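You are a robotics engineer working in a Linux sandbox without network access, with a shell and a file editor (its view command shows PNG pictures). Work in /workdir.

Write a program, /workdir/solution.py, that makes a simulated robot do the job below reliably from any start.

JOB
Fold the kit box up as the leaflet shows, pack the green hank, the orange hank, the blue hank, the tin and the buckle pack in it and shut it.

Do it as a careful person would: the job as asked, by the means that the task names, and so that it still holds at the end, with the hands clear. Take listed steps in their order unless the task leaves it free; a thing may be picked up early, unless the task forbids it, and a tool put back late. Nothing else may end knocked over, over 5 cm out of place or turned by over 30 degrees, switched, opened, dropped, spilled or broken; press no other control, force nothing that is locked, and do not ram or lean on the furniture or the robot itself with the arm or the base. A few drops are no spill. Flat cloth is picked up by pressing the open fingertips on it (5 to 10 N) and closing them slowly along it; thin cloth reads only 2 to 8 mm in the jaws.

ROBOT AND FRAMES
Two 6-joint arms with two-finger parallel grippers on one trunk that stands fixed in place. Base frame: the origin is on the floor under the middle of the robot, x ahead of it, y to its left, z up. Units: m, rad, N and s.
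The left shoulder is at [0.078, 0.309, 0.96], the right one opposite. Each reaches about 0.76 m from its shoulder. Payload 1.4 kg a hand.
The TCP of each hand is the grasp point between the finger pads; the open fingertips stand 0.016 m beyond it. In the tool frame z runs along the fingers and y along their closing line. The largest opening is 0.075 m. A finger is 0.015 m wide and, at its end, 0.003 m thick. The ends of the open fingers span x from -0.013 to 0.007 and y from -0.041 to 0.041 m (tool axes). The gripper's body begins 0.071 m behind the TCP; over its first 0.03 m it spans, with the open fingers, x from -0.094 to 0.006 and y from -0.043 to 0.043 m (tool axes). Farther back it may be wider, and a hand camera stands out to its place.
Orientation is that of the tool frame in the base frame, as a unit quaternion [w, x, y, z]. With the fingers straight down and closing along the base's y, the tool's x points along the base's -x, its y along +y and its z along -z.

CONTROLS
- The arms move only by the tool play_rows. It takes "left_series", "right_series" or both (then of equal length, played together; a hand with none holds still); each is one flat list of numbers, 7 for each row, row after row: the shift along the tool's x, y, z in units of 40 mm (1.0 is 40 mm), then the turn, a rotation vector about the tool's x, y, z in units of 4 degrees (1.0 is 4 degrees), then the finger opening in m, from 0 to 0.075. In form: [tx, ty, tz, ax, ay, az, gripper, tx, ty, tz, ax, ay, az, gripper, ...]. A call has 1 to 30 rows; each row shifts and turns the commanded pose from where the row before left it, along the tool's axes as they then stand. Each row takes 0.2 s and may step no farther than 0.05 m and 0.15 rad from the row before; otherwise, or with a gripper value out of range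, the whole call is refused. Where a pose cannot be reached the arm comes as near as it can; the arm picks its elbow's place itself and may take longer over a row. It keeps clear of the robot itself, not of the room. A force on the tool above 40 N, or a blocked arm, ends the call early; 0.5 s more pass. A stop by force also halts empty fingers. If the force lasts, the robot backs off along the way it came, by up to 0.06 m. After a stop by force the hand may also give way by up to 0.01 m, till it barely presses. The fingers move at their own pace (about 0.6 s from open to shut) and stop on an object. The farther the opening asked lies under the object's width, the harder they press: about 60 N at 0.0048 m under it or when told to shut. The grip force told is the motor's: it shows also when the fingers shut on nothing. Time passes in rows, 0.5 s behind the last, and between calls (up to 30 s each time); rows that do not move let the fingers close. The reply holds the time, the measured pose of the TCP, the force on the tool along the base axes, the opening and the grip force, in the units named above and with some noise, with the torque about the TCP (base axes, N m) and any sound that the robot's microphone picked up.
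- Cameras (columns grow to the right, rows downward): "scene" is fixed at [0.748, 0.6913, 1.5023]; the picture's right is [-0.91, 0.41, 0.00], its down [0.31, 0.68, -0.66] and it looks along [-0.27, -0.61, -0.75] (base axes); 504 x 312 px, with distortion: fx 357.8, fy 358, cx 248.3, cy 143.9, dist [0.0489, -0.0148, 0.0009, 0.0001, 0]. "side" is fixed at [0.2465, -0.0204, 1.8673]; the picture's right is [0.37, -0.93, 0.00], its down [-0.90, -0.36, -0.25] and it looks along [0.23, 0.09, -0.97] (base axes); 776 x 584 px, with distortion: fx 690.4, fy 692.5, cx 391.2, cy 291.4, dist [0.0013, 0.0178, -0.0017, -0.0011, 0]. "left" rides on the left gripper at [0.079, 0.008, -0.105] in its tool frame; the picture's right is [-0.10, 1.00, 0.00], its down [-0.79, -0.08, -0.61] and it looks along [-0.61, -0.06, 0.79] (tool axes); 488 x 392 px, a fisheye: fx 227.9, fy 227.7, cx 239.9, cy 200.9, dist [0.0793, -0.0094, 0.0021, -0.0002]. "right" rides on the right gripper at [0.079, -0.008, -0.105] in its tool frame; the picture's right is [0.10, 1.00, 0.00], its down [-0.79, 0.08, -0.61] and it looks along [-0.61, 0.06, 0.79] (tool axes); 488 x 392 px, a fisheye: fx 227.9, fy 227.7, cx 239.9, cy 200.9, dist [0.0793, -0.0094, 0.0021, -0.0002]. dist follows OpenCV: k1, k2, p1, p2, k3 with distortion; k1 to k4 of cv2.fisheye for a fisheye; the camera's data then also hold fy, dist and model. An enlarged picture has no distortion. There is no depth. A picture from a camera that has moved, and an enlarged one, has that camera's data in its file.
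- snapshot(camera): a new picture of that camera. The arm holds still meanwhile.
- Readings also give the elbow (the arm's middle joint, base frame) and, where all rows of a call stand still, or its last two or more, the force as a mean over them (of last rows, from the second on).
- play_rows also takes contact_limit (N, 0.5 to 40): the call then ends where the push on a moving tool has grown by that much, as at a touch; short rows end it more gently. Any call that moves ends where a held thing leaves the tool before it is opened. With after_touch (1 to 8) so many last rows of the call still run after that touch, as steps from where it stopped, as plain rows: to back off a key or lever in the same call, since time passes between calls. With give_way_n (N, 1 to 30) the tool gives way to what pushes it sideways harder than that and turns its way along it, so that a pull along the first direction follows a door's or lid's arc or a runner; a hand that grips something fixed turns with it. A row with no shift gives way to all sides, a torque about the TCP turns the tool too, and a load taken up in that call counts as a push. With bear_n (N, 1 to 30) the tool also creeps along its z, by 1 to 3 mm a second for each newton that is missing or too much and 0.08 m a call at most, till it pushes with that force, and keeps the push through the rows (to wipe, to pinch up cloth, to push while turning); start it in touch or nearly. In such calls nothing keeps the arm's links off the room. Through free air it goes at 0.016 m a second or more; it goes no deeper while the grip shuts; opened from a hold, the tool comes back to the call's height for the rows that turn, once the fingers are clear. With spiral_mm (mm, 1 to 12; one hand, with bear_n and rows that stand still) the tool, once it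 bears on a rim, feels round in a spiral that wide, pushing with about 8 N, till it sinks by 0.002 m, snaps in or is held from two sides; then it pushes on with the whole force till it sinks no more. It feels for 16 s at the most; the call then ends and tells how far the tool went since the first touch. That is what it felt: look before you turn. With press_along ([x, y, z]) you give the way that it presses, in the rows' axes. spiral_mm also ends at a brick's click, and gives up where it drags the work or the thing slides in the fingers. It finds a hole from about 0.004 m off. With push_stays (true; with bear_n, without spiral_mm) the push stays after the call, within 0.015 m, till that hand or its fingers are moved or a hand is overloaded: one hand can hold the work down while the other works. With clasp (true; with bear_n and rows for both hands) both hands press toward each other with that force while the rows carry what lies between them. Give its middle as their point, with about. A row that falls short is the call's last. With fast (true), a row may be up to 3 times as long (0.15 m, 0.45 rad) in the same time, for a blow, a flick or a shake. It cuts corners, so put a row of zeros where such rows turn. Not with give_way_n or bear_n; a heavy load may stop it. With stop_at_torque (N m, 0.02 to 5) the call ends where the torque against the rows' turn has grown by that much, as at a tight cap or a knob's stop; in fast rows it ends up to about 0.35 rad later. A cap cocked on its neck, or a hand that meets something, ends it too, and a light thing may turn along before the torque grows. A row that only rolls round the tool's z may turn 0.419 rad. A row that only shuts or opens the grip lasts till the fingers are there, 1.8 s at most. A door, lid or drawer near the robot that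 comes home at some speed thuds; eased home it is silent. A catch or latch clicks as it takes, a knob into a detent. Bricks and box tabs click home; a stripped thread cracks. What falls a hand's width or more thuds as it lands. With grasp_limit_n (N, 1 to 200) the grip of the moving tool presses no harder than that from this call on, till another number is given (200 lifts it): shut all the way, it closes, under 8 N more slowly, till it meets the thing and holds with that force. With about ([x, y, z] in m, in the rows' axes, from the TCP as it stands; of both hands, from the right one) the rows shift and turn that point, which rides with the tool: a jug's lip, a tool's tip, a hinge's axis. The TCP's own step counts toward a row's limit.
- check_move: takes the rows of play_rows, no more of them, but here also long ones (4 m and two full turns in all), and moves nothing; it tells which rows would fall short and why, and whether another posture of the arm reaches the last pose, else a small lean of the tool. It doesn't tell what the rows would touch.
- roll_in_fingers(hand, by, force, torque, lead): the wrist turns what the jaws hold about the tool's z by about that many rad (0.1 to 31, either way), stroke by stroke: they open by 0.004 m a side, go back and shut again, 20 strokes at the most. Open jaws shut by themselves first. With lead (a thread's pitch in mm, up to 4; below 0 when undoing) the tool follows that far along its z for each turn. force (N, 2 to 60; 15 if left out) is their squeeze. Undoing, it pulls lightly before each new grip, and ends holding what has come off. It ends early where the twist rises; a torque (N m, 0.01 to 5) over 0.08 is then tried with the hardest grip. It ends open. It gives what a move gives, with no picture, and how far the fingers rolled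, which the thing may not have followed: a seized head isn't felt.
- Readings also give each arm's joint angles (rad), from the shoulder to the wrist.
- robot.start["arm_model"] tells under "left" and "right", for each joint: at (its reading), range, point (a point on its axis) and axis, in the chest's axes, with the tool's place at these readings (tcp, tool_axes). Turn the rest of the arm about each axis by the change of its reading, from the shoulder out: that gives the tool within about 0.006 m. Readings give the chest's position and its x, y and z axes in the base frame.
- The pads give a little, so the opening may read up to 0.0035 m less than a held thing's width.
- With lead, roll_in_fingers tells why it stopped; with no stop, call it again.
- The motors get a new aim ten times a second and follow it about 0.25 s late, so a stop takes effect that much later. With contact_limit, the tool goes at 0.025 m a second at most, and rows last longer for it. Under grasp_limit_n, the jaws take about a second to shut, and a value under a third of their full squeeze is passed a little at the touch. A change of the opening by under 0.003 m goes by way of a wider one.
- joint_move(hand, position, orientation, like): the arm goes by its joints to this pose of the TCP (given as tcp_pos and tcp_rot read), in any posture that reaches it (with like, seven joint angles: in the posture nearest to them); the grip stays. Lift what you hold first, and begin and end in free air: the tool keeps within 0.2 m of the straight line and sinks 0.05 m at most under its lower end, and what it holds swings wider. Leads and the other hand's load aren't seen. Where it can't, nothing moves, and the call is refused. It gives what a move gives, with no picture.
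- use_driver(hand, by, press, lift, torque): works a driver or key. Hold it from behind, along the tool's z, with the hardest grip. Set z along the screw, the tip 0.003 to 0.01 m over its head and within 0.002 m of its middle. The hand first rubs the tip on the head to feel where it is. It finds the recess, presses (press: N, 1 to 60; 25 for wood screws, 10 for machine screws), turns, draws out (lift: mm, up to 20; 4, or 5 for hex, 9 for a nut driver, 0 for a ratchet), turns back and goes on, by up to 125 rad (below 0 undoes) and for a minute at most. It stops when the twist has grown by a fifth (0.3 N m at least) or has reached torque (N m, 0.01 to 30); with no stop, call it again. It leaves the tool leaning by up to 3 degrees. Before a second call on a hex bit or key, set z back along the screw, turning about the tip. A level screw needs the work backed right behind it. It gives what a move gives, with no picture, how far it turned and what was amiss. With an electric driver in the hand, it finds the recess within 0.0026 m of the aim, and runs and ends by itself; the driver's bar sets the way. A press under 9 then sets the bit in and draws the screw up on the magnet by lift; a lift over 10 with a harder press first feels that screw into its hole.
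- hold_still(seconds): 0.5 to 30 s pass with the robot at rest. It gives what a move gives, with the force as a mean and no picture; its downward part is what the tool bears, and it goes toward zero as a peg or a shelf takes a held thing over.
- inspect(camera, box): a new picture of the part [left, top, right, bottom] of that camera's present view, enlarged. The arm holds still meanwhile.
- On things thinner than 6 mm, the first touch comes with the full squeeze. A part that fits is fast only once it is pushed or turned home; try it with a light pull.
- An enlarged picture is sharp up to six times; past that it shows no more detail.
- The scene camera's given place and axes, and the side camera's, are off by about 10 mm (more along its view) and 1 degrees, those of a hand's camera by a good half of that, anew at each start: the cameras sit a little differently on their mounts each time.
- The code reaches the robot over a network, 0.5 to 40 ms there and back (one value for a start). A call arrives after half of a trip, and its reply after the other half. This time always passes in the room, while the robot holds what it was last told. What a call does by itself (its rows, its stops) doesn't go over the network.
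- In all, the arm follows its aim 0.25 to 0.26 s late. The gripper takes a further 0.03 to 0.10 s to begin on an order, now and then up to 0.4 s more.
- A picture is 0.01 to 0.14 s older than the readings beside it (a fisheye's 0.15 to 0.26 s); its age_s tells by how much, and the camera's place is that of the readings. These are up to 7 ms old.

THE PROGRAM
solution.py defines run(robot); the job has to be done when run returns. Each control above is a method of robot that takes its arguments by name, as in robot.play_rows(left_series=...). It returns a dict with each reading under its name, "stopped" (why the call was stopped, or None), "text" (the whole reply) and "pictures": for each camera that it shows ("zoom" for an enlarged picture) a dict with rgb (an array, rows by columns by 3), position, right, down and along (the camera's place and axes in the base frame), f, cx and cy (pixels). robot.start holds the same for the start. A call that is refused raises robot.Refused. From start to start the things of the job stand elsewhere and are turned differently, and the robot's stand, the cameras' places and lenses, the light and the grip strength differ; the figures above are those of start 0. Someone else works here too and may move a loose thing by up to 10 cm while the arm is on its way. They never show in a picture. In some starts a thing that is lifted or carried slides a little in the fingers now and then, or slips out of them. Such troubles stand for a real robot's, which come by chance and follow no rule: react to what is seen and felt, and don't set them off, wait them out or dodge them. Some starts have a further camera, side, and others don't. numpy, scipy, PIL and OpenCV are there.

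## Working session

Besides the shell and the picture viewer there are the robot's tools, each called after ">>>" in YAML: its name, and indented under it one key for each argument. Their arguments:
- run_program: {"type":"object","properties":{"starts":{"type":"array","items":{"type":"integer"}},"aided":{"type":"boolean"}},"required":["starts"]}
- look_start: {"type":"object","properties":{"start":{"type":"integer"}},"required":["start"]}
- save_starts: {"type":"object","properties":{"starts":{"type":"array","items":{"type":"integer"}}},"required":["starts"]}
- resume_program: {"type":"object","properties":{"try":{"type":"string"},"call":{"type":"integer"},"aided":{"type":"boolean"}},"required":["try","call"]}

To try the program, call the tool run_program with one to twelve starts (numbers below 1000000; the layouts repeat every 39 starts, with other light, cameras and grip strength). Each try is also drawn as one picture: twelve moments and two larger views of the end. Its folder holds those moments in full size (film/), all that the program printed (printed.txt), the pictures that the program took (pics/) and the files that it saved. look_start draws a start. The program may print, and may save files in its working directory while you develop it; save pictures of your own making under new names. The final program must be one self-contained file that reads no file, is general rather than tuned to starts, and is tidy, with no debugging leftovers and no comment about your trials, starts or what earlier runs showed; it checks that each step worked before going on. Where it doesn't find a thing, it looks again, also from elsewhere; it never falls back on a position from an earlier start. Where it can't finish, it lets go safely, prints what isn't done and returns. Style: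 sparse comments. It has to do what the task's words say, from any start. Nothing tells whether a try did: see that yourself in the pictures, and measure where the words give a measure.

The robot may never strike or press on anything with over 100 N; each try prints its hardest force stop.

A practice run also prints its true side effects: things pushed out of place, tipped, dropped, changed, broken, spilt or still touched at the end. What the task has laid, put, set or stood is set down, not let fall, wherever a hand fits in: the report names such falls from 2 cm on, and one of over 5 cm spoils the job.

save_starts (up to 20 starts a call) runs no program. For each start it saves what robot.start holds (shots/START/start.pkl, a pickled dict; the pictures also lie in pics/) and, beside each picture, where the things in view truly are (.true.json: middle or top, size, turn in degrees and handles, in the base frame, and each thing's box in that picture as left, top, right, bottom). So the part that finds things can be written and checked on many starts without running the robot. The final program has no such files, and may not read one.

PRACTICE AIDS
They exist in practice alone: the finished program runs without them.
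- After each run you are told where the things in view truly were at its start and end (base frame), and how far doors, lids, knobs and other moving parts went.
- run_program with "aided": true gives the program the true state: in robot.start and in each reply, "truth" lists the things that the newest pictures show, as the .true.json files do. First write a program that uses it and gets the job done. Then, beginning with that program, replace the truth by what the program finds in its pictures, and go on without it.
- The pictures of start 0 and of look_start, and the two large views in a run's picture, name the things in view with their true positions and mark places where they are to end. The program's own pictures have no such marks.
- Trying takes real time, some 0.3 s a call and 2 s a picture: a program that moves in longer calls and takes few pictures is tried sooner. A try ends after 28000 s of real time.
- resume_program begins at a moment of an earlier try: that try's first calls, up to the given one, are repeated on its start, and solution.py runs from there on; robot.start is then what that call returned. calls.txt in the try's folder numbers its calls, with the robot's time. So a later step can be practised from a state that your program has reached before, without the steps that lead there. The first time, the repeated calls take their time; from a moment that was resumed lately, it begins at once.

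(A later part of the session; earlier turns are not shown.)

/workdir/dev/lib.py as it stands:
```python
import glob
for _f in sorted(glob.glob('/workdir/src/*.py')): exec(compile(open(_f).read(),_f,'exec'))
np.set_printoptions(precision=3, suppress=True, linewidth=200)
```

```bash
cd /workdir; python3 dev/cl.py 104_start166/ 328 390 | cut -c1-230; python3 dev/cl.py 104_start199/ 369 420 | cut -c1-230;  python3 dev/cl.py 104_start199/ 734 860 | cut -c1-230
```

```text
/workdir/runs/104_start166/
328 lift L tip -53 18 -3 miss 8 -6 6 F -0 1 21 w 0.0 g 41 R tip 19 -78 84 miss 6 -1 8 F -8 -7 -4 w 2.0 g 52 {I=5 T=1 F=91} @429,-0.046,0,0
 look 66 right 0.86 {F=43 T=5 I=22} [416 -34 1]
332 lifted R tip 21 -146 119 miss 4 -3 -0 F -0 0 -3 w 49.9 g 0 {I=19 T=4 F=45} @429,-0.047,-1,0
332 KEEP lifted L tip -54 19 -3 miss 8 -5 6 F -0 -0 21 w 0.0 g 41 R tip 21 -146 119 miss 4 -3 -0 F -0 0 -3 w 49.9 g 0 {} @429,-0.047,-1,0
roll right (-55, 1, 0, 55) 1.64
346 roll R tip -62 -64 41 miss 7 -3 -5 F -3 -8 13 w 36.3 g 5 {Lfe=100 T=18 I=96 F=91} @429,-0.047,-1,0
WHY ['stopped in row 3 (right hand): the held thing left the tool; the commanded pose is now the measured one']
stopped 
347 stop L tip -0 41 6 miss -0 0 0 F -1 1 2 w 0.0 g 42 R tip -63 -66 30 miss 0 0 -0 F 1 0 1 w 35.3 g 1 {Lfe=91 I=116 F=89} @428,-0.046,-1,0
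decide [(2.83)]
 look 70 right 1.00 {F=48 T=9 I=56} [416 -28 -1]
357 rolled R tip 15 -113 122 miss -1 -3 2 F -6 -2 -1 w 74.5 g 0 {I=59 T=6 F=49 Rfe=93 Lfe=89} @429,-0.039,-2,0
 look 72 right 0.73 {T=6 I=59} [415 -25 -0]
roll right (-55, 1, 0, 55) 1.62
371 roll R tip -58 -68 26 miss 3 1 10 F -2 -4 5 w 34.7 g 2 {Lfe=91 I=120 F=90 T=16} @429,-0.039,-2,0
373 pinch R tip -56 -81 20 miss 1 3 4 F -2 -1 2 w 8.1 g 50 {I=123 T=57 Ls=88} @429,-0.039,-2,0
378 press 28 R tip -57 -86 14 miss 2 8 4 F -4 -1 29 w 9.1 g 15 {I=108 T=72} @433,-0.04,0,0
381 open R tip -59 -83 16 miss 4 5 2 F -1 -2 28 w 17.9 g 0 heard: click, click {I=91 T=88} @433,-0.04,0,0
decide [(2.59)]
 look 73 right 0.74 {F=90 T=89 I=89 Ls=89 Lfe=89 Rfe=89} [420 -30 1]
386 rolled R tip 4 -106 125 miss -1 2 -1 F -1 0 -1 w 74.7 g 0 {Rfe=90} @433,-0.04,0,0
386 KEEP tray L tip -6 49 -2 miss 3 -1 5 F 1 -2 19 w 0.0 g 41 R tip 4 -106 125 miss -1 2 -1 F -1 0 -1 w 74.7 g 0 {} @433,-0.04,0,0
 stroke left wing flip -1 lean 0 tilt 34 along 0 pin 23.0 shut 17.3
/workdir/runs/104_start199/
369 rolled R tip 13 -107 130 miss -1 -0 -6 F 1 2 1 w 74.8 g 0 {} @413,0.014,-1,0
369 KEEP tray L tip -46 21 2 miss 1 -3 1 F -2 2 21 w 0.0 g 42 R tip 13 -107 130 miss -1 -0 -6 F 1 2 1 w 74.8 g 0 {} @413,0.014,-1,0
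 look 67 left 0.96 {Rs=90} [424 5 -2]
 stroke left wing flip 1 lean 0 tilt 34 along 0 pin 23.0 shut 17.3
378 gripped L tip -114 229 -1 miss 6 -2 3 F -5 -0 25 w 66.5 g 9 {} @413,0.014,-1,0
 look 68 left 1.00 {Lw=19} [424 2 -4]
384 after L tip -118 226 83 miss -1 -1 0 F -1 -0 -2 w 75.0 g 0 {Lw=18} @416,0.012,-3,0
 stroke left wing flip 1 lean 0 tilt 34 along 0 pin 25.0 shut 18.8
390 gripped L tip -111 228 2 miss 6 -1 2 F -3 0 25 w 67.0 g 11 {} @416,0.012,-3,0
 look 70 left 1.00 {Lw=25} [428 0 -6]
396 after L tip -118 227 83 miss -0 -2 0 F -0 0 -2 w 74.6 g 0 {Lw=24} @42,0.009,-5,0
WHY ['', 'stopped in row 11 (right hand): the arm was blocked (hand on something outside); the commanded pose is now the measured one']
TROUBLE raise the left wing 
WHY ['', 'stopped in row 11 (right hand): the arm was blocked (hand on something outside); the commanded pose is now the measured one']
TROUBLE raise the left wing 
overfold left wing 168 left 0.91 0 [ 0.259 -0.  -0.966] 0
/workdir/runs/104_start199/
734 KEEP packed L tip -5 1 147 miss -1 1 -2 F 4 -4 2 w 74.9 g 0 R tip -100 -310 214 miss -1 1 0 F 3 -0 1 w 51.8 g 0 {} @42,-0.001,3,0
lid right 0.16 0 0.18 0
743 hold L tip -2 341 110 miss 3 -6 1 F -4 -1 -1 w 0.0 g 45 R tip -1 -78 53 miss 1 -2 4 F 2 -4 19 w 0.1 g 46 {T=86} @42,-0.001,3,0
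749 pushed L tip 3 34 101 miss -3 10 -7 F 2 -1 5 w 0.0 g 45 R tip -1 -78 53 miss 1 -2 4 F -0 -5 19 w 0.1 g 45 {lid=47 B=91} @42,-0.001,3,0
751 opened [0.036 0.098 0.106 0.064] L tip 1 71 81 miss -1 8 -3 F 6 -2 2 w 74.9 g 0 R tip -1 -78 53 miss 1 -2 4 F -2 -3 19 w 0.1 g 45 {} @42,-0.001,3,0
756 lower 154 [0.027 0.08 0.084 0.041] L tip -2 56 61 miss 2 -0 3 F -2 2 3 w 66.2 g 0 R tip -2 -142 103 miss 2 2 2 F -0 1 -2 w 0.1 g 45 {lid=65} @42,-0.001,3,0
 look 119 right 0.94 {B=90 lid=65 flap=62} [429 -10 1]
759 in 156 140.9 L tip -3 49 62 miss 3 7 2 F -5 6 2 w 66.7 g 1 R tip -4 -64 82 miss 4 -5 5 F -4 -5 1 w 0.1 g 45 {flap=116} @419,-0.007,3,0
762 down 167 138.8 L tip -3 43 57 miss 3 9 -0 F -5 7 3 w 66.1 g 0 R tip -3 -64 54 miss 3 -4 3 F 0 -5 2 w 0.1 g 45 {flap=123 lid=76} @42,-0.01,3,0
764 tucked 171 L tip -2 45 56 miss 2 6 -3 F -5 3 10 w 66.2 g 1 R tip -3 -80 53 miss 3 5 10 F 2 1 1 w 0.1 g 46 {flap=105 F=89 lid=80} @42,-0.01,3,0
767 pressed 171.8 L tip -2 46 57 miss 2 5 -9 F -5 3 15 w 66.2 g 1 R tip -1 -142 103 miss 1 2 2 F -1 0 -2 w 0.1 g 45 {flap=97} @42,-0.011,3,0
769 lower 165 [0.031 0.068 0.089 0.03 ] L tip -6 60 49 miss 6 -5 15 F 2 -1 -3 w 66.3 g 0 R tip -0 -142 103 miss 0 2 2 F 0 0 -2 w 0.1 g 45 {B=87 lid=83 Lbe=90 Rbe=89 flap=93} @42,-0.01,3,0
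 look 120 right 0.89 {B=95 lid=74} [429 -10 1]
772 in 162 149.7 L tip -7 51 54 miss 7 4 9 F -2 7 -1 w 66.6 g 4 R tip 0 -70 78 miss -0 -1 -6 F 0 -10 5 w 0.1 g 45 {} @42,-0.006,3,0
774 down 169 150.1 L tip -7 49 53 miss 7 3 4 F -5 10 3 w 66.5 g 1 R tip 0 -69 76 miss -0 1 -19 F -1 -11 10 w 0.1 g 45 {} @421,-0.005,3,0
776 tucked 171 L tip -6 53 56 miss 6 -1 -3 F -4 3 10 w 66.1 g 1 R tip 1 -76 70 miss -1 1 -7 F -1 0 1 w 0.1 g 45 {} @421,-0.005,3,0
779 pressed 172.2 L tip -6 53 57 miss 6 -2 -8 F -4 3 14 w 66.3 g 1 R tip 2 -140 101 miss -2 -0 4 F -0 -0 -1 w 0.1 g 45 {} @421,-0.005,3,0
781 lower 163 [0.029 0.07 0.087 0.033] L tip -6 58 51 miss 6 -3 13 F 3 -1 -2 w 66.0 g 0 R tip 3 -140 101 miss -3 -0 4 F -0 -0 -2 w 0.1 g 45 {lid=85} @421,-0.004,3,0
 look 121 right 0.97 {B=91 lid=81} [429 -10 1]
784 in 157 83.0 L tip -8 22 69 miss 8 33 -6 F -0 2 -1 w 66.1 g 0 R tip -4 -34 82 miss 4 -37 -10 F -5 -1 2 w 0.1 g 46 {lid=81} @423,-0.039,4,0
786 down 165 72.1 L tip -3 10 65 miss 3 42 -8 F -5 4 -1 w 66.0 g 0 R tip 0 -32 73 miss -0 -36 -16 F 0 -0 2 w 0.1 g 45 {} @425,-0.048,4,0
788 tucked 175 L tip 1 37 51 miss -1 14 2 F -4 -0 6 w 66.7 g 2 R tip -0 -65 74 miss 0 -10 -11 F 3 3 2 w 0.1 g 46 {lid=83} @425,-0.048,4,0
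791 pressed 175.5 L tip 0 38 53 miss -0 13 -4 F -4 1 13 w 66.7 g 2 R tip 1 -138 104 miss -1 -2 1 F -1 0 -1 w 0.1 g 45 {} @425,-0.048,4,0
decide [(2.68), (2.55), (2.67)]
 look 122 right 0.98 {B=89 flap=89 Lw=89 Rw=89} [434 -58 2]
798 done L tip -83 382 217 miss -1 -0 -3 F 4 -1 2 w 66.2 g 0 R tip -4 -90 105 miss -1 -2 0 F 0 -1 -2 w 0.1 g 46 {} @425,-0.048,4,0
lid right 0.03 0 0.14 0
 look 123 left 0.93 {B=87 lid=83} [434 -59 2]
808 hold L tip -0 119 142 miss 1 1 -1 F -5 1 -1 w 0.0 g 45 R tip 1 -80 52 miss -1 -0 5 F -2 -3 20 w 0.1 g 46 {} @425,-0.048,4,0
812 pushed L tip -1 61 60 miss 1 -34 -4 F 5 3 8 w 0.0 g 45 R tip 1 -80 52 miss -1 -0 5 F -1 -5 19 w 0.1 g 46 {flap=98 B=91 lid=79 Rbe=98} @425,-0.048,4,0
815 opened [0.039 0.091 0.109 0.057] L tip -3 74 74 miss 3 6 4 F 5 -3 -0 w 74.9 g 0 R tip 1 -79 52 miss -1 -1 5 F -2 -4 20 w 0.1 g 46 {flap=94 B=87 lid=82} @425,-0.048,4,0
819 lower 163 [0.029 0.071 0.087 0.033] L tip -4 58 52 miss 4 -3 12 F -2 3 1 w 66.1 g 0 R tip -0 -142 102 miss 0 2 3 F -0 1 -2 w 0.1 g 45 {Rbe=89} @425,-0.048,4,0
 look 125 right 0.94 {lid=80} [434 -58 2]
822 in 163 146.8 L tip -5 53 53 miss 5 2 10 F -5 7 -1 w 66.4 g 2 R tip -1 -64 75 miss 1 -6 -2 F 1 -5 2 w 0.1 g 45 {flap=109 lid=79} @425,-0.052,4,0
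824 down 169 144.1 L tip -4 47 54 miss 4 5 3 F -5 8 3 w 65.8 g 0 R tip 0 -65 55 miss 0 -3 2 F 0 -5 2 w 0.1 g 45 {flap=118 lid=82} @426,-0.055,4,0
826 tucked 171 L tip -3 50 56 miss 3 1 -3 F -5 5 9 w 65.8 g 0 R tip -0 -79 56 miss 0 4 7 F -1 1 -2 w 0.1 g 45 {flap=95} @426,-0.055,4,0
829 pressed 171.3 L tip -3 51 58 miss 3 0 -9 F -4 4 15 w 65.8 g 0 R tip 0 -141 99 miss -0 1 6 F -1 1 -3 w 0.1 g 45 {B=89} @427,-0.055,4,0
831 lower 165 [0.031 0.068 0.089 0.03 ] L tip -6 60 49 miss 6 -4 15 F 4 -2 -1 w 65.7 g 0 R tip 0 -141 100 miss -0 1 5 F -1 1 -2 w 0.1 g 45 {B=87 flap=93} @426,-0.054,4,0
 look 126 right 0.96 {B=93 lid=77} [434 -58 2]
834 in 163 141.3 L tip -7 52 54 miss 7 3 10 F -6 9 -2 w 66.4 g 3 R tip -2 -60 73 miss 2 -10 -0 F 1 -6 3 w 0.1 g 45 {flap=122 lid=79} @426,-0.053,4,0
836 down 168 136.9 L tip -6 41 56 miss 6 11 1 F -5 10 2 w 66.3 g 0 R tip -1 -65 52 miss 1 -3 5 F -0 -6 1 w 0.1 g 46 {lid=81} @428,-0.062,4,0
838 tucked 175 L tip -4 45 51 miss 4 6 2 F -3 2 7 w 66.3 g 1 R tip -1 -80 51 miss 1 5 12 F 6 -1 0 w 0.1 g 45 {flap=107 lid=88} @428,-0.061,4,0
841 pressed 182.4 L tip -3 48 45 miss 3 3 3 F -5 3 11 w 66.4 g 1 R tip -1 -141 101 miss 1 1 4 F 1 1 -1 w 0.1 g 45 {lid=95 flap=85} @428,-0.061,4,0
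decide [(2.42), (1.41), (2.29)]
 look 127 right 0.90 {lid=86} [436 -63 2]
849 done L tip -87 384 219 miss -0 3 -4 F 3 -1 2 w 66.3 g 0 R tip -2 -137 102 miss 0 1 3 F 0 1 -1 w 0.1 g 45 {} @428,-0.061,4,0
ALL DONE
853 end L tip -87 384 219 miss -0 2 -4 F 3 0 1 w 66.3 g 0 R tip -112 -253 213 miss 0 -0 2 F 3 1 1 w 0.1 g 46 {} @428,-0.061,4,0
```

```bash
cd /workdir; ls; wc -l src/*
```

```text
LAST
build.py
dev
my
pics
runs
shots
solution.py
src
start0
   205 src/a_geometry.py
   115 src/b_box.py
   370 src/c_world.py
   183 src/c_x_scene.py
   345 src/d_rig.py
   804 src/f_fold.py
   542 src/g_job.py
  2564 total
```

```bash
cd /workdir; cat dev/build.py; cat dev/fullrun.py; cat dev/h.py
```

```text
# builds the self-contained program: python3 dev/build.py [out]
import ast,glob,re,sys
text=''.join(open(f).read() for f in sorted(glob.glob('/workdir/src/*.py')))
def hook(n):
    if isinstance(n,ast.FunctionDef) and n.name in('seen','trace','log'): return True
    if isinstance(n,ast.Expr) and isinstance(n.value,ast.Call):
        f=n.value.func
        return isinstance(f,ast.Name) and f.id=='log' or isinstance(f,ast.Attribute) and f.attr in('trace','seen')
lines=text.split('\n'); drop=set()
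for n in ast.walk(ast.parse(text)):
    if hook(n):
        if 'world.fit(' in ast.unparse(n): print('!! hook with effect',ast.unparse(n))
        drop|=set(range(n.lineno-1,n.end_lineno+(isinstance(n,ast.FunctionDef))))
text='\n'.join(l for i,l in enumerate(lines) if i not in drop)
text=text.replace('.get("opening", OPEN)','["opening"]')
for _ in range(2):
    lines=text.split('\n')
    for n in ast.walk(ast.parse(text)):
        if isinstance(n,ast.ExceptHandler) and n.name and not any(isinstance(m,ast.Name) and m.id==n.name for m in ast.walk(n)):
            lines[n.lineno-1]=lines[n.lineno-1].replace(' as '+n.name,'')
    text='\n'.join(lines)
text=re.sub(r'\n{4,}','\n\n\n',text).rstrip()+'\n'
tree=ast.parse(text)
loads={n.id for n in ast.walk(tree) if isinstance(n,ast.Name) and isinstance(n.ctx,ast.Load)}|{n.attr for n in ast.walk(tree) if isinstance(n,ast.Attribute) and isinstance(n.ctx,ast.Load)}
for n in ast.walk(tree):
    if isinstance(n,(ast.FunctionDef,ast.ClassDef)) and n.name not in loads and n.name not in('run','__init__'): print('unused def',n.name)
    if isinstance(n,ast.FunctionDef):
        st={m.id for m in ast.walk(n) if isinstance(m,ast.Name) and isinstance(m.ctx,ast.Store)}|{a.arg for a in n.args.args}
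        ld={m.id for m in ast.walk(n) if isinstance(m,ast.Name) and isinstance(m.ctx,ast.Load)}
        if st-ld-{'_','self'}: print('unused in',n.name,st-ld-{'_','self'})
    if isinstance(n,(ast.Import,ast.ImportFrom)):
        for a in n.names:
            if (a.asname or a.name) not in loads: print('unused import',a.name)
for n in tree.body:
    if isinstance(n,ast.Assign):
        for m in ast.walk(n):
            if isinstance(m,ast.Name) and isinstance(m.ctx,ast.Store) and m.id.isupper() and m.id not in loads: print('unused const',m.id)
out=sys.argv[1] if len(sys.argv)>1 else '/workdir/build.py'
open(out,'w').write(text); print(out,len(text.split('\n')),'lines; longest',max(map(len,text.split('\n'))))
exec(open('/workdir/dev/h.py').read())
def run(robot):
    attempt(Dev(Count(robot,0)),*STEPS)
# development harness: logging, checkpoints
import sys,os,pickle,glob,time
exec(open('/workdir/dev/lib.py').read())
import types; sys.modules['job']=types.ModuleType('job'); Place.__module__='job'; sys.modules['job'].Place=Place
LOG=open('log.txt','a') if 'runs' in os.getcwd() else sys.stdout
def log(*a): print(*a,file=LOG,flush=True)
def save(path,rgb): cv2.imwrite(path,np.ascontiguousarray(rgb[...,::-1]))
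def draw(c,places,k=1,col=(0,255,0)):
    im=cv2.resize(c['rgb'],None,fx=k,fy=k,interpolation=cv2.INTER_CUBIC)
    for n,(R,t) in places.items():
        P=np.c_[PANELS[n].outline,np.full(len(PANELS[n].outline),CARD/2)]@R.T+t
        Q=np.concatenate([np.linspace(a,b,8) for a,b in zip(P,np.roll(P,-1,0))])
        u=(project(c,Q)+.5)*k-.5
        cv2.polylines(im,[np.round(u*16).clip(-1e6,1e6).astype(np.int32)],True,col,1,cv2.LINE_AA,4)
    return im
def truth(g):
    T=g.reply.get('truth') or []
    return {t['name'][8:]:round(t['now']) for t in T if 'now' in t and t['name'].startswith('kit') and abs(t['now'])>.6},[(*t['centre'][:2],t['yaw'],t['tilt']) for t in T if t['name']=='kit box']
f1=lambda v:' '.join('%.0f'%x for x in v)
def state(g,tag,hs=HANDS):
    R0,t0=g.world.frame(); out=['%.0f'%g.reply['t'],tag]; o=np.array([0,0,TIP])
    for h in hs:
        p,R=g.pose(h); a,B=g.world.tool(h,g.aim[h])
        out+=[h[0].upper(),'tip',f1(R0.T@(p+R@o-t0)*1e3),'| miss',f1(R0.T@(a+B@o-p-R@o)*1e3),'| F',f1(R0.T@np.array(g.reply[h+'_contact_force'])),'| w %.1f g %.0f'%(g.opening(h)*1e3,g.reply[h+'_grip_force'])]
    if os.path.exists('/workdir/JE'): out+=['je',deg(g.sent(hs[0])-g.q[hs[0]]).round(1)]
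    out+=[l for l in g.reply['text'].split('\n') if not l.startswith(('left','right','chest','t:'))]
    if 'truth' in g.reply: out+=truth(g)
    log(*out)
def keep(g,tag=''):
    os.makedirs('st',exist_ok=True); d={k:v for k,v in g.__dict__.items() if k not in('robot','world','arms','reply')}; d['fixed']=g.world.fixed
    pickle.dump((d,g.world.x,g.world.P,g.robot.start.get('arm_model')),open('st/%.1f.pkl'%g.reply['t'],'wb')); log('keep',tag,'t',g.reply['t'],'call',getattr(g.robot,'n','?'))
class Count:
    def __init__(s,robot,n): s.robot=robot; s.start=robot.start; s.Refused=robot.Refused; s.n=n; s.t=robot.start['t']
    def __getattr__(s,name):
        f=getattr(s.robot,name)
        def call(**k):
            r=f(**k); s.n+=1; return r
        return call
def resume(robot,run,cls,n=0):
    f=min(glob.glob(f'/workdir/runs/{run if run[-1]==chr(47) else run+chr(42)}/st/*.pkl'),key=lambda x:abs(float(os.path.basename(x)[:-4])-robot.start['t'])); log('from',f,robot.start['t'])
    d,x,P,m=pickle.load(open(f,'rb')); robot.start['arm_model']=m; robot.start.setdefault('chest position',[0,0,.96])
    g=cls(Count(robot,n)); g.__dict__.update(d); g.world.x,g.world.P=x,P; g.world.fixed=d.get('fixed',set()); return g
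NS=[0]
def show(g,v,k=1):
    NS[0]+=1; os.makedirs('my',exist_ok=True); save('my/%03d.png'%NS[0],draw(g.world.camera(v)[0],g.world.places(),k))
    pickle.dump((v,g.world.x,g.world.P,g.reply.get('truth'),getattr(g.world,'prior',None)),open('my/%03d.pkl'%NS[0],'wb'))
def peek(g,at,half=50,cam='side'):
    c=pickle.load(open('/workdir/shots/%d/start.pkl'%int(os.getcwd().split('start')[-1].split('_')[0]),'rb'))['pictures'][cam]; R0,t0=g.world.frame()
    u=project(c,R0@mm(at)+t0); H,W=c['rgb'].shape[:2]; hy=half*H/W; x=np.clip(u[0],half,W-half); y=np.clip(u[1],hy,H-hy)
    z=g.robot.inspect(camera=cam,box=[int(x-half),int(y-hy),int(x+half),int(y+hy)])['pictures']['zoom']
    NS[0]+=1; os.makedirs('my',exist_ok=True); save('my/%03d.png'%NS[0],z['rgb'])
_fit=World.fit
def _fit2(w,v): w.prior=(w.x.copy(),w.P.copy()); return _fit(w,v)
World.fit=_fit2
class Dev(Job):
    def go(s,goals,*a):
        super().go(goals,*a); s.record(goals)
    def record(s,goals):
        with open('arrivals.txt','a') as f:
            for h in goals: print(s.reply['t'],HANDS.index(h),*np.r_[s.aim[h],s.lead[h],s.q[h]].round(4),file=f)
    def seen(s,v,m): show(s,v); log('  look',NS[0],v['hand'],'%.2f'%m,{k:round(a) for k,a in s.world.angles().items() if abs(a)>1},s.world.x[BOX:BOX+3]*[1e3,1e3,57.3])
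    def trace(s,tag,h,*a):
        if a and isinstance(a[0],Stroke): k=a[0]; log('  stroke',k.name,'flip',k.flip,'lean',k.lean,'tilt',k.tilt,'along',k.along,'pin %.1f shut %.1f'%(k.pin*1e3,k.shut*1e3))
        if tag.startswith('KEEP'):
            if 'truth' in s.robot.start: full(s,tag)
            return keep(s,tag)
        state(s,tag,[h] if h else HANDS)
def calib(g,b):
    w=g.world; w.x[BOX:BOX+3]=b
    for k,(p,yaw,pitch,roll) in enumerate([([.36,.2,.95],35,0,0),([.46,.17,.86],0,28,17),([.42,.16,.84],75,6,-17)]):
        g.go({h:Key(np.array(p)*[1,sg,1]+[0,.03,0],turn(EZ,-sg*yaw)@expm(rad([sg*roll,-pitch,0]))@DOWN,OPEN) for h,sg in zip(HANDS,(1,-1))})
        for h in HANDS:
            v=g.view(h); w.see_fingertips(v); g.seen(v,w.fit(v))
def zoomhand(g,h,box=(150,120,330,260)):
    z=g.robot.inspect(camera=h,box=list(box))['pictures']['zoom']; NS[0]+=1; os.makedirs('my',exist_ok=True); save('my/%03d.png'%NS[0],z['rgb'])
def spy(g,h,c,at,half=40):
    R0,t0=g.world.frame(); u=project(c,R0@mm(at)+t0); x=np.clip(u[0],half,488-half); y=np.clip(u[1],half*.7,392-half*.7); zoomhand(g,h,[int(x-half),int(y-half*.7),int(x+half),int(y+half*.7)])
def bk(g,tip,z,y,w=0.,F=(0,0,0)):
    R0,t0=g.world.frame(); return fingertip(R0@mm(tip)+t0,R0@axes(np.array(z,float),np.array(y,float)),w,R0@np.array(F,float))
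class Null:
    def __init__(s,r): s.start=r.start; s.Refused=r.Refused
    def __getattr__(s,n): return lambda **k:{**s.start,'stopped':None,'text':''}
def full(g,tag,cam='side'):
    r=g.robot.snapshot(camera=cam); NS[0]+=1; os.makedirs('my',exist_ok=True); save('my/%03d.png'%NS[0],r['pictures'][cam]['rgb'])
    if 'truth' in r: g.reply['truth']=r['truth']
    state(g,tag)

def attempt(g,*steps):
    import traceback
    try:
        for n in steps: getattr(g,n)()
        log('ALL DONE')
    except Trouble as e: log('GAVE UP',e)
    except Exception: log(traceback.format_exc())
    g.leave(); full(g,'end','scene')
STEPS=('survey','bend_inner_wall','raise_sides','fold_ears','close_front','fold_lid','pack','shut')
```

```bash
cd /workdir; cat src/a_geometry.py src/b_box.py
```

```text
"""Folds the kit box, packs it and shuts it."""
import itertools
import re
from collections import namedtuple
from contextlib import contextmanager, suppress
from functools import cache, partial

import cv2
import numpy as np
from scipy.spatial.distance import cdist
from scipy.spatial.transform import Rotation

rad, deg, norm = np.radians, np.degrees, np.linalg.norm
EX, EY, EZ = np.eye(3)
HANDS = ("left", "right")
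JOINTS = [0, 1, 3, 4, 5, 6]
TABLE = 0.74
TIP = 0.016
OPEN = 0.075


class Trouble(Exception):
    """A step went wrong."""


class Stopped(Trouble):
    """The robot ended a move early."""


class Short(Stopped):
    """An arm fell short of its aim."""


class Lost(Trouble):
    """The pictures do not bear out the box's model."""


class Moved(Trouble):
    """Something is not where the plan had it."""


class Barred(Trouble):
    """The robot is in its own way."""


class OutOfReach(Trouble):
    """No plan is in reach while the box stands where it does."""


def mm(a):
    return np.array(a, float) / 1000


def unit(v):
    v = np.asarray(v, float)
    return v / (norm(v, axis=-1, keepdims=True) + 1e-12)


def skew(v):
    return np.array([[0, -v[2], v[1]], [v[2], 0, -v[0]], [-v[1], v[0], 0]])


def expm(v):
    return cv2.Rodrigues(np.asarray(v, float))[0]


def logm(R):
    return Rotation.from_matrix(R).as_rotvec()


def turn(axis, degrees):
    return expm(unit(axis) * rad(degrees))


def turns(axis, angles):
    K, a = skew(axis), np.asarray(angles)[..., None, None]
    return np.eye(3) + np.sin(a) * K + (1 - np.cos(a)) * (K @ K)


def axes(z, y):
    z = unit(z)
    y = unit(y - z * np.dot(y, z))
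    return np.c_[np.cross(y, z), y, z]


def wrap(a):
    return (a + np.pi) % (2 * np.pi) - np.pi


def hand_spheres(width):
    """Centre and radius of the spheres that cover a hand, in its tool frame."""
    rows = [(x, y, -90, 27) for x in (-70, -18) for y in (-29, 29)]
    rows += [(-45, 0, -125, 36), (81, 0, -108, 26), (50, 0, -115, 14), (20, 0, -120, 12)]
    for x, y, z, r in ((-38, 12, -56, 17), (-10, 11, -45, 15), (-8, 5, -20, 12), (-4, 2, -3, 9), (-3, 1.5, 10, 6)):
        rows += [(x, side * (width * 500 + y), z, r) for side in (-1, 1)]
    return mm(rows)


class Arm:
    """Kinematics of one arm as its motors read."""

    def __init__(self, model, chest):
        self.q0 = np.array(model["at"])[JOINTS]
        self.limits = np.array(model["range"])[JOINTS]
        self.points = np.array(model["point"])[JOINTS] + chest
        self.axes = unit(np.array(model["axis"])[JOINTS])
        self.p = np.array(model["tcp"]) + chest
        u, _, v = np.linalg.svd(np.array(model["tool_axes"]).T)
        self.R = u @ v
        P, A = self.points, self.axes
        self.out = unit(np.cross(A[1], EZ))
        self.wrist = P[5] + A[5] * (A[5] @ (P[4] - P[5]))
        fore = unit(P[3] - P[2])
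        bow = P[2] + 0.06 * turn(A[1], -76) @ fore
        nose = unit(P[4] - self.wrist)
        self.body = [(1, P[1] + (P[2] - P[1]) * s, 0.042) for s in (0.3, 0.55, 0.8)]
        self.body += [(2, P[2], 0.055), (2, bow, 0.055)]
        self.body += [(2, bow + (P[3] - bow) * s, 0.038) for s in (0.25, 0.45, 0.65)]
        self.body += [(2, P[3] - fore * 0.028 + np.cross(fore, A[1]) * 0.045, 0.04), (2, P[3], 0.047)]
        self.body += [(3, self.wrist + nose * 0.068, 0.035), (3, (P[3] + self.wrist) / 2 + nose * 0.05, 0.034),
                      (4, self.wrist, 0.038)]

    def fk(self, q, full=False):
        R, t, P, A = np.eye(3), np.zeros(3), [], []
        for point, axis, angle in zip(self.points, self.axes, q - self.q0):
            P.append(R @ point + t)
            A.append(R @ axis)
            E = expm(axis * angle)
            t, R = t + R @ (point - E @ point), R @ E
        pose = R @ self.p + t, R @ self.R
        return (*pose, np.array(P), np.array(A)) if full else pose

    def jacobian(self, q):
        p, R, P, A = self.fk(q, True)
        return p, R, np.vstack([np.cross(A, p - P).T, A.T])

    def ik(self, p, R):
        """Joint angles for many poses, and how far each stays inside the joints' ranges (rad)."""
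        p, R = np.reshape(p, (-1, 3)), np.reshape(R, (-1, 3, 3))
        P, A = self.points, self.axes
        wrist = p + R @ (self.R.T @ (self.wrist - self.p)) - P[0]
        swing = wrap(np.arctan2(wrist[:, 1], wrist[:, 0]) - np.arctan2(self.out[1], self.out[0]))
        back = turns(EZ, -swing)
        M = back @ R @ self.R.T

        def flat(v):
            return v @ self.out + 1j * v[..., 2]

        z = M @ A[5]
        side = A[1] @ np.cross(A[4], A[5])
        d5 = (np.arcsin(np.clip(z @ A[1], -1, 1)) - np.arcsin(A[1] @ A[5])) * np.sign(side)
        E5 = turns(A[4], d5)
        pitch = -np.angle(flat(z) / flat(E5 @ A[5]))
        rest = (turns(A[1], pitch) @ E5).transpose(0, 2, 1) @ M @ A[4]
        d6 = np.arctan2(np.cross(A[4], rest) @ A[5], rest @ A[4])
        goal = flat(np.einsum("nij,nj->ni", back, wrist) + P[0] - P[1]) - flat(self.wrist - P[3]) * np.exp(-1j * pitch)
        upper, fore = flat(P[2] - P[1]), flat(P[3] - P[2])
        cos = (abs(goal) ** 2 - abs(upper) ** 2 - abs(fore) ** 2) / (2 * abs(upper) * abs(fore))
        d3 = np.arccos(cos.clip(-1, 1)) + np.angle(fore / upper)
        d2 = -np.angle(goal / (upper + fore * np.exp(-1j * d3)))
        middle = self.limits.mean(1)
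        q = middle + wrap(self.q0 + np.c_[swing * A[0][2], d2, d3, pitch - d2 - d3, d5, d6] - middle)
        room = np.minimum(q - self.limits[:, 0], self.limits[:, 1] - q).min(1)
        return q, np.minimum(room, np.where(cos < 1, np.arccos(cos.clip(-1, 1)), 1 - cos) - 0.3)

    def refine(self, p, R, q):
        for _ in range(20):
            a, B, J = self.jacobian(q)
            miss = np.r_[p - a, 0.2 * logm(R @ B.T)]
            if norm(miss) < 5e-5:
                break
            J[3:] *= 0.2
            q = q + J.T @ np.linalg.solve(J @ J.T + 1e-4 * np.eye(6), miss)
        return q

    def spheres(self, Q, width=OPEN, laden=False):
        """Centres (pose, sphere, 3) and radii of the spheres that cover the arm and its hand."""
        Q = np.reshape(Q, (-1, 6)) - self.q0
        R, t, links = np.eye(3), np.zeros(3), []
        for point, axis, angles in zip(self.points, self.axes, Q.T):
            E = turns(axis, angles)
            t, R = t + (R @ (point - E @ point)[..., None])[..., 0], R @ E
            links.append((R, t))
        hand = np.vstack([hand_spheres(width), mm([(x, 0, 4, 14) for x in (-33, 0, 33)])[:3 * laden]])
        parts = self.body + [(5, self.p + self.R @ s[:3], s[3]) for s in hand]
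        return np.stack([links[k][0] @ c + links[k][1] for k, c, _ in parts], 1), np.array([r for *_, r in parts])


def project(camera, points):
    view = np.array([camera["right"], camera["down"], camera["along"]])
    x, y, z = np.moveaxis((np.asarray(points, float) - camera["position"]) @ view.T, -1, 0)
    k = camera.get("dist")
    if camera.get("model") == "fisheye":
        r = np.hypot(x, y) + 1e-12
        a = np.arctan2(r, z)
        scale = a * np.polyval([k[3], k[2], k[1], k[0], 1], a * a) / r
        u, v = x * scale, y * scale
    else:
        u, v = x / np.maximum(z, 1e-3), y / np.maximum(z, 1e-3)
        if k is not None:
            r2 = np.minimum(u * u + v * v, 2)
            g = np.polyval([k[4], k[1], k[0], 1], r2)
            u, v = (u * g + 2 * k[2] * u * v + k[3] * (r2 + 2 * u * u),
                    v * g + k[2] * (r2 + 2 * v * v) + 2 * k[3] * u * v)
    return np.stack([camera["f"] * u + camera["cx"], camera.get("fy", camera["f"]) * v + camera["cy"]], -1)


# The blank, in its own frame: the origin under the middle of the base, y toward the lid.
CARD = 0.003
Panel = namedtuple("Panel", "parent pivot axis outline")


def cut_panels():
    def panel(parent, pivot, axis, outline):
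        return Panel(parent, np.r_[mm(pivot), CARD / 2], np.r_[axis, 0.0], mm(outline))

    def mirrored(half):
        return half + [(-x, y) for x, y in half[::-1]]

    tabs = [(39, -193), (41, -196), (71, -196), (73, -193), (96, -193), (98.6, -141.4)]
    panels = {
        "base": panel(None, (0, 0), (0, 0), mirrored([(101.5, -81.5), (101.5, 81.5)])),
        "front wall": panel("base", (0, -81.5), (-1, 0), mirrored([(103, -135.5), (103, -81.5)])),
        "wall top": panel("front wall", (0, -134.5), (-1, 0), mirrored([(98.6, -141.4), (98.8, -134.5)])),
        "inner wall": panel("wall top", (0, -141.4), (-1, 0), mirrored(tabs)),
        "back wall": panel("base", (0, 81.5), (1, 0), mirrored([(101.5, 81.5), (101.5, 135.5)])),
        "lid": panel("back wall", (0, 134.5), (1, 0), mirrored([(98, 134.5), (98, 289)])),
        "flap": panel("lid", (0, 287.6), (1, 0), mirrored([(92.6, 287.6), (80.6, 333)]))}
    side = np.array([(101.5, -79), (154.5, -79), (154.5, 79), (101.5, 79)])
    ear = np.array([(105, 78.3), (153, 78.3), (153, 118.5), (143, 138.2), (105, 138.2)])
    wing = np.array([(97, 141.3), (106, 143), (115.2, 149), (124.5, 159.5), (133.3, 173.5), (142, 190.8),
                     (142, 263.9), (97, 281)])
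    for s, word in ((-1, "left"), (1, "right")):
        panels[f"{word} side"] = panel("base", (s * 101.5, 0), (0, -s), side * [s, 1])
        panels[f"{word} front ear"] = panel(f"{word} side", (0, -78.3), (-1, 0), ear * [s, -1])
        panels[f"{word} back ear"] = panel(f"{word} side", (0, 78.3), (1, 0), ear * [s, 1])
        panels[f"{word} wing"] = panel("lid", (s * 97, 0), (0, -s), wing * [s, 1])
    return panels


def rim(outline, step=0.006):
    """Points along an outline, each with its outward direction."""
    ends = np.roll(outline, -1, 0)
    sense = np.sign(np.sum(outline[:, 0] * ends[:, 1] - outline[:, 1] * ends[:, 0]))
    rows = []
    for a, b in zip(outline, ends):
        length, d = norm(b - a), unit(b - a)
        if length > 0.008:
            n = max(1, int(length / step))
            along = 0.002 + (np.arange(n) + 0.5) / n * (length - 0.004)
            rows += [(*(a + d * s), sense * d[1], -sense * d[0]) for s in along]
    return np.array(rows)


def ring(outline, step=0.03):
    sides = zip(outline, np.roll(outline, -1, 0))
    points = np.vstack([np.linspace(a, b, int(norm(b - a) / step) + 1, endpoint=False) for a, b in sides])
    return np.c_[points, np.full(len(points), CARD / 2)]


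PANELS = cut_panels()
CREASES = list(PANELS)[1:]
RIMS = {name: rim(p.outline) for name, p in PANELS.items()}
RINGS = {name: ring(p.outline) for name, p in PANELS.items()}
HULLS = {name: cv2.convexHull(p.outline.astype(np.float32))[:, 0].astype(float) for name, p in PANELS.items()}


def fold(angles, R=np.eye(3), t=np.zeros(3)):
    """Each panel's turn and shift for these crease angles (degrees), with the base at R, t."""
    places = {"base": (R, t)}
    for name in CREASES:
        panel = PANELS[name]
        R, t = places[panel.parent]
        E = turn(panel.axis, angles.get(name, 0))
        places[name] = R @ E, t + R @ (panel.pivot - E @ panel.pivot)
    return places


def riders(crease):
    """The panels that turn with a crease."""
    return [crease] + [name for child in CREASES if PANELS[child].parent == crease for name in riders(child)]


def inside(hull, points):
    d = np.roll(hull, -1, 0) - hull
    return (d[:, 0] * (points[:, None, 1] - hull[:, 1]) >= d[:, 1] * (points[:, None, 0] - hull[:, 0])).all(1)


def cast(places, eye, points):
    """The nearest panel on each ray from the eye through a point, and its distance as a share of the point's."""
    share, who = np.full(len(points), np.inf), np.full(len(points), -1)
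    for i, (name, (R, t)) in enumerate(places.items()):
        e, rays = R.T @ (eye - t), (points - eye) @ R
        for z in (0, CARD):
            s = (z - e[2]) / (rays[:, 2] + 1e-12)
            hit = (s > 0) & (s < share) & inside(HULLS[name], e[:2] + s[:, None] * rays[:, :2])
            share[hit], who[hit] = s[hit], i
    return who, share


def slabs(places):
    """The panels as blocks: axes, middle and half sizes."""
    blocks = []
    for name, (R, t) in places.items():
        low, high = np.r_[PANELS[name].outline.min(0), 0], np.r_[PANELS[name].outline.max(0), CARD]
        blocks.append((R, R @ (low + high) / 2 + t, (high - low) / 2))
    return blocks


def each_gap(blocks, centres, radii):
    """For each pose and each block, the least gap between the pose's spheres and the block."""
    columns = [np.ones(len(centres))]
    for R, middle, half in blocks:
        d = abs((centres - middle) @ R) - half
        columns.append((norm(np.maximum(d, 0), axis=-1) + np.minimum(d.max(-1), 0) - radii).min(-1))
    return np.stack(columns, 1)


def gaps(blocks, centres, radii):
    return each_gap(blocks, centres, radii).min(1)
```

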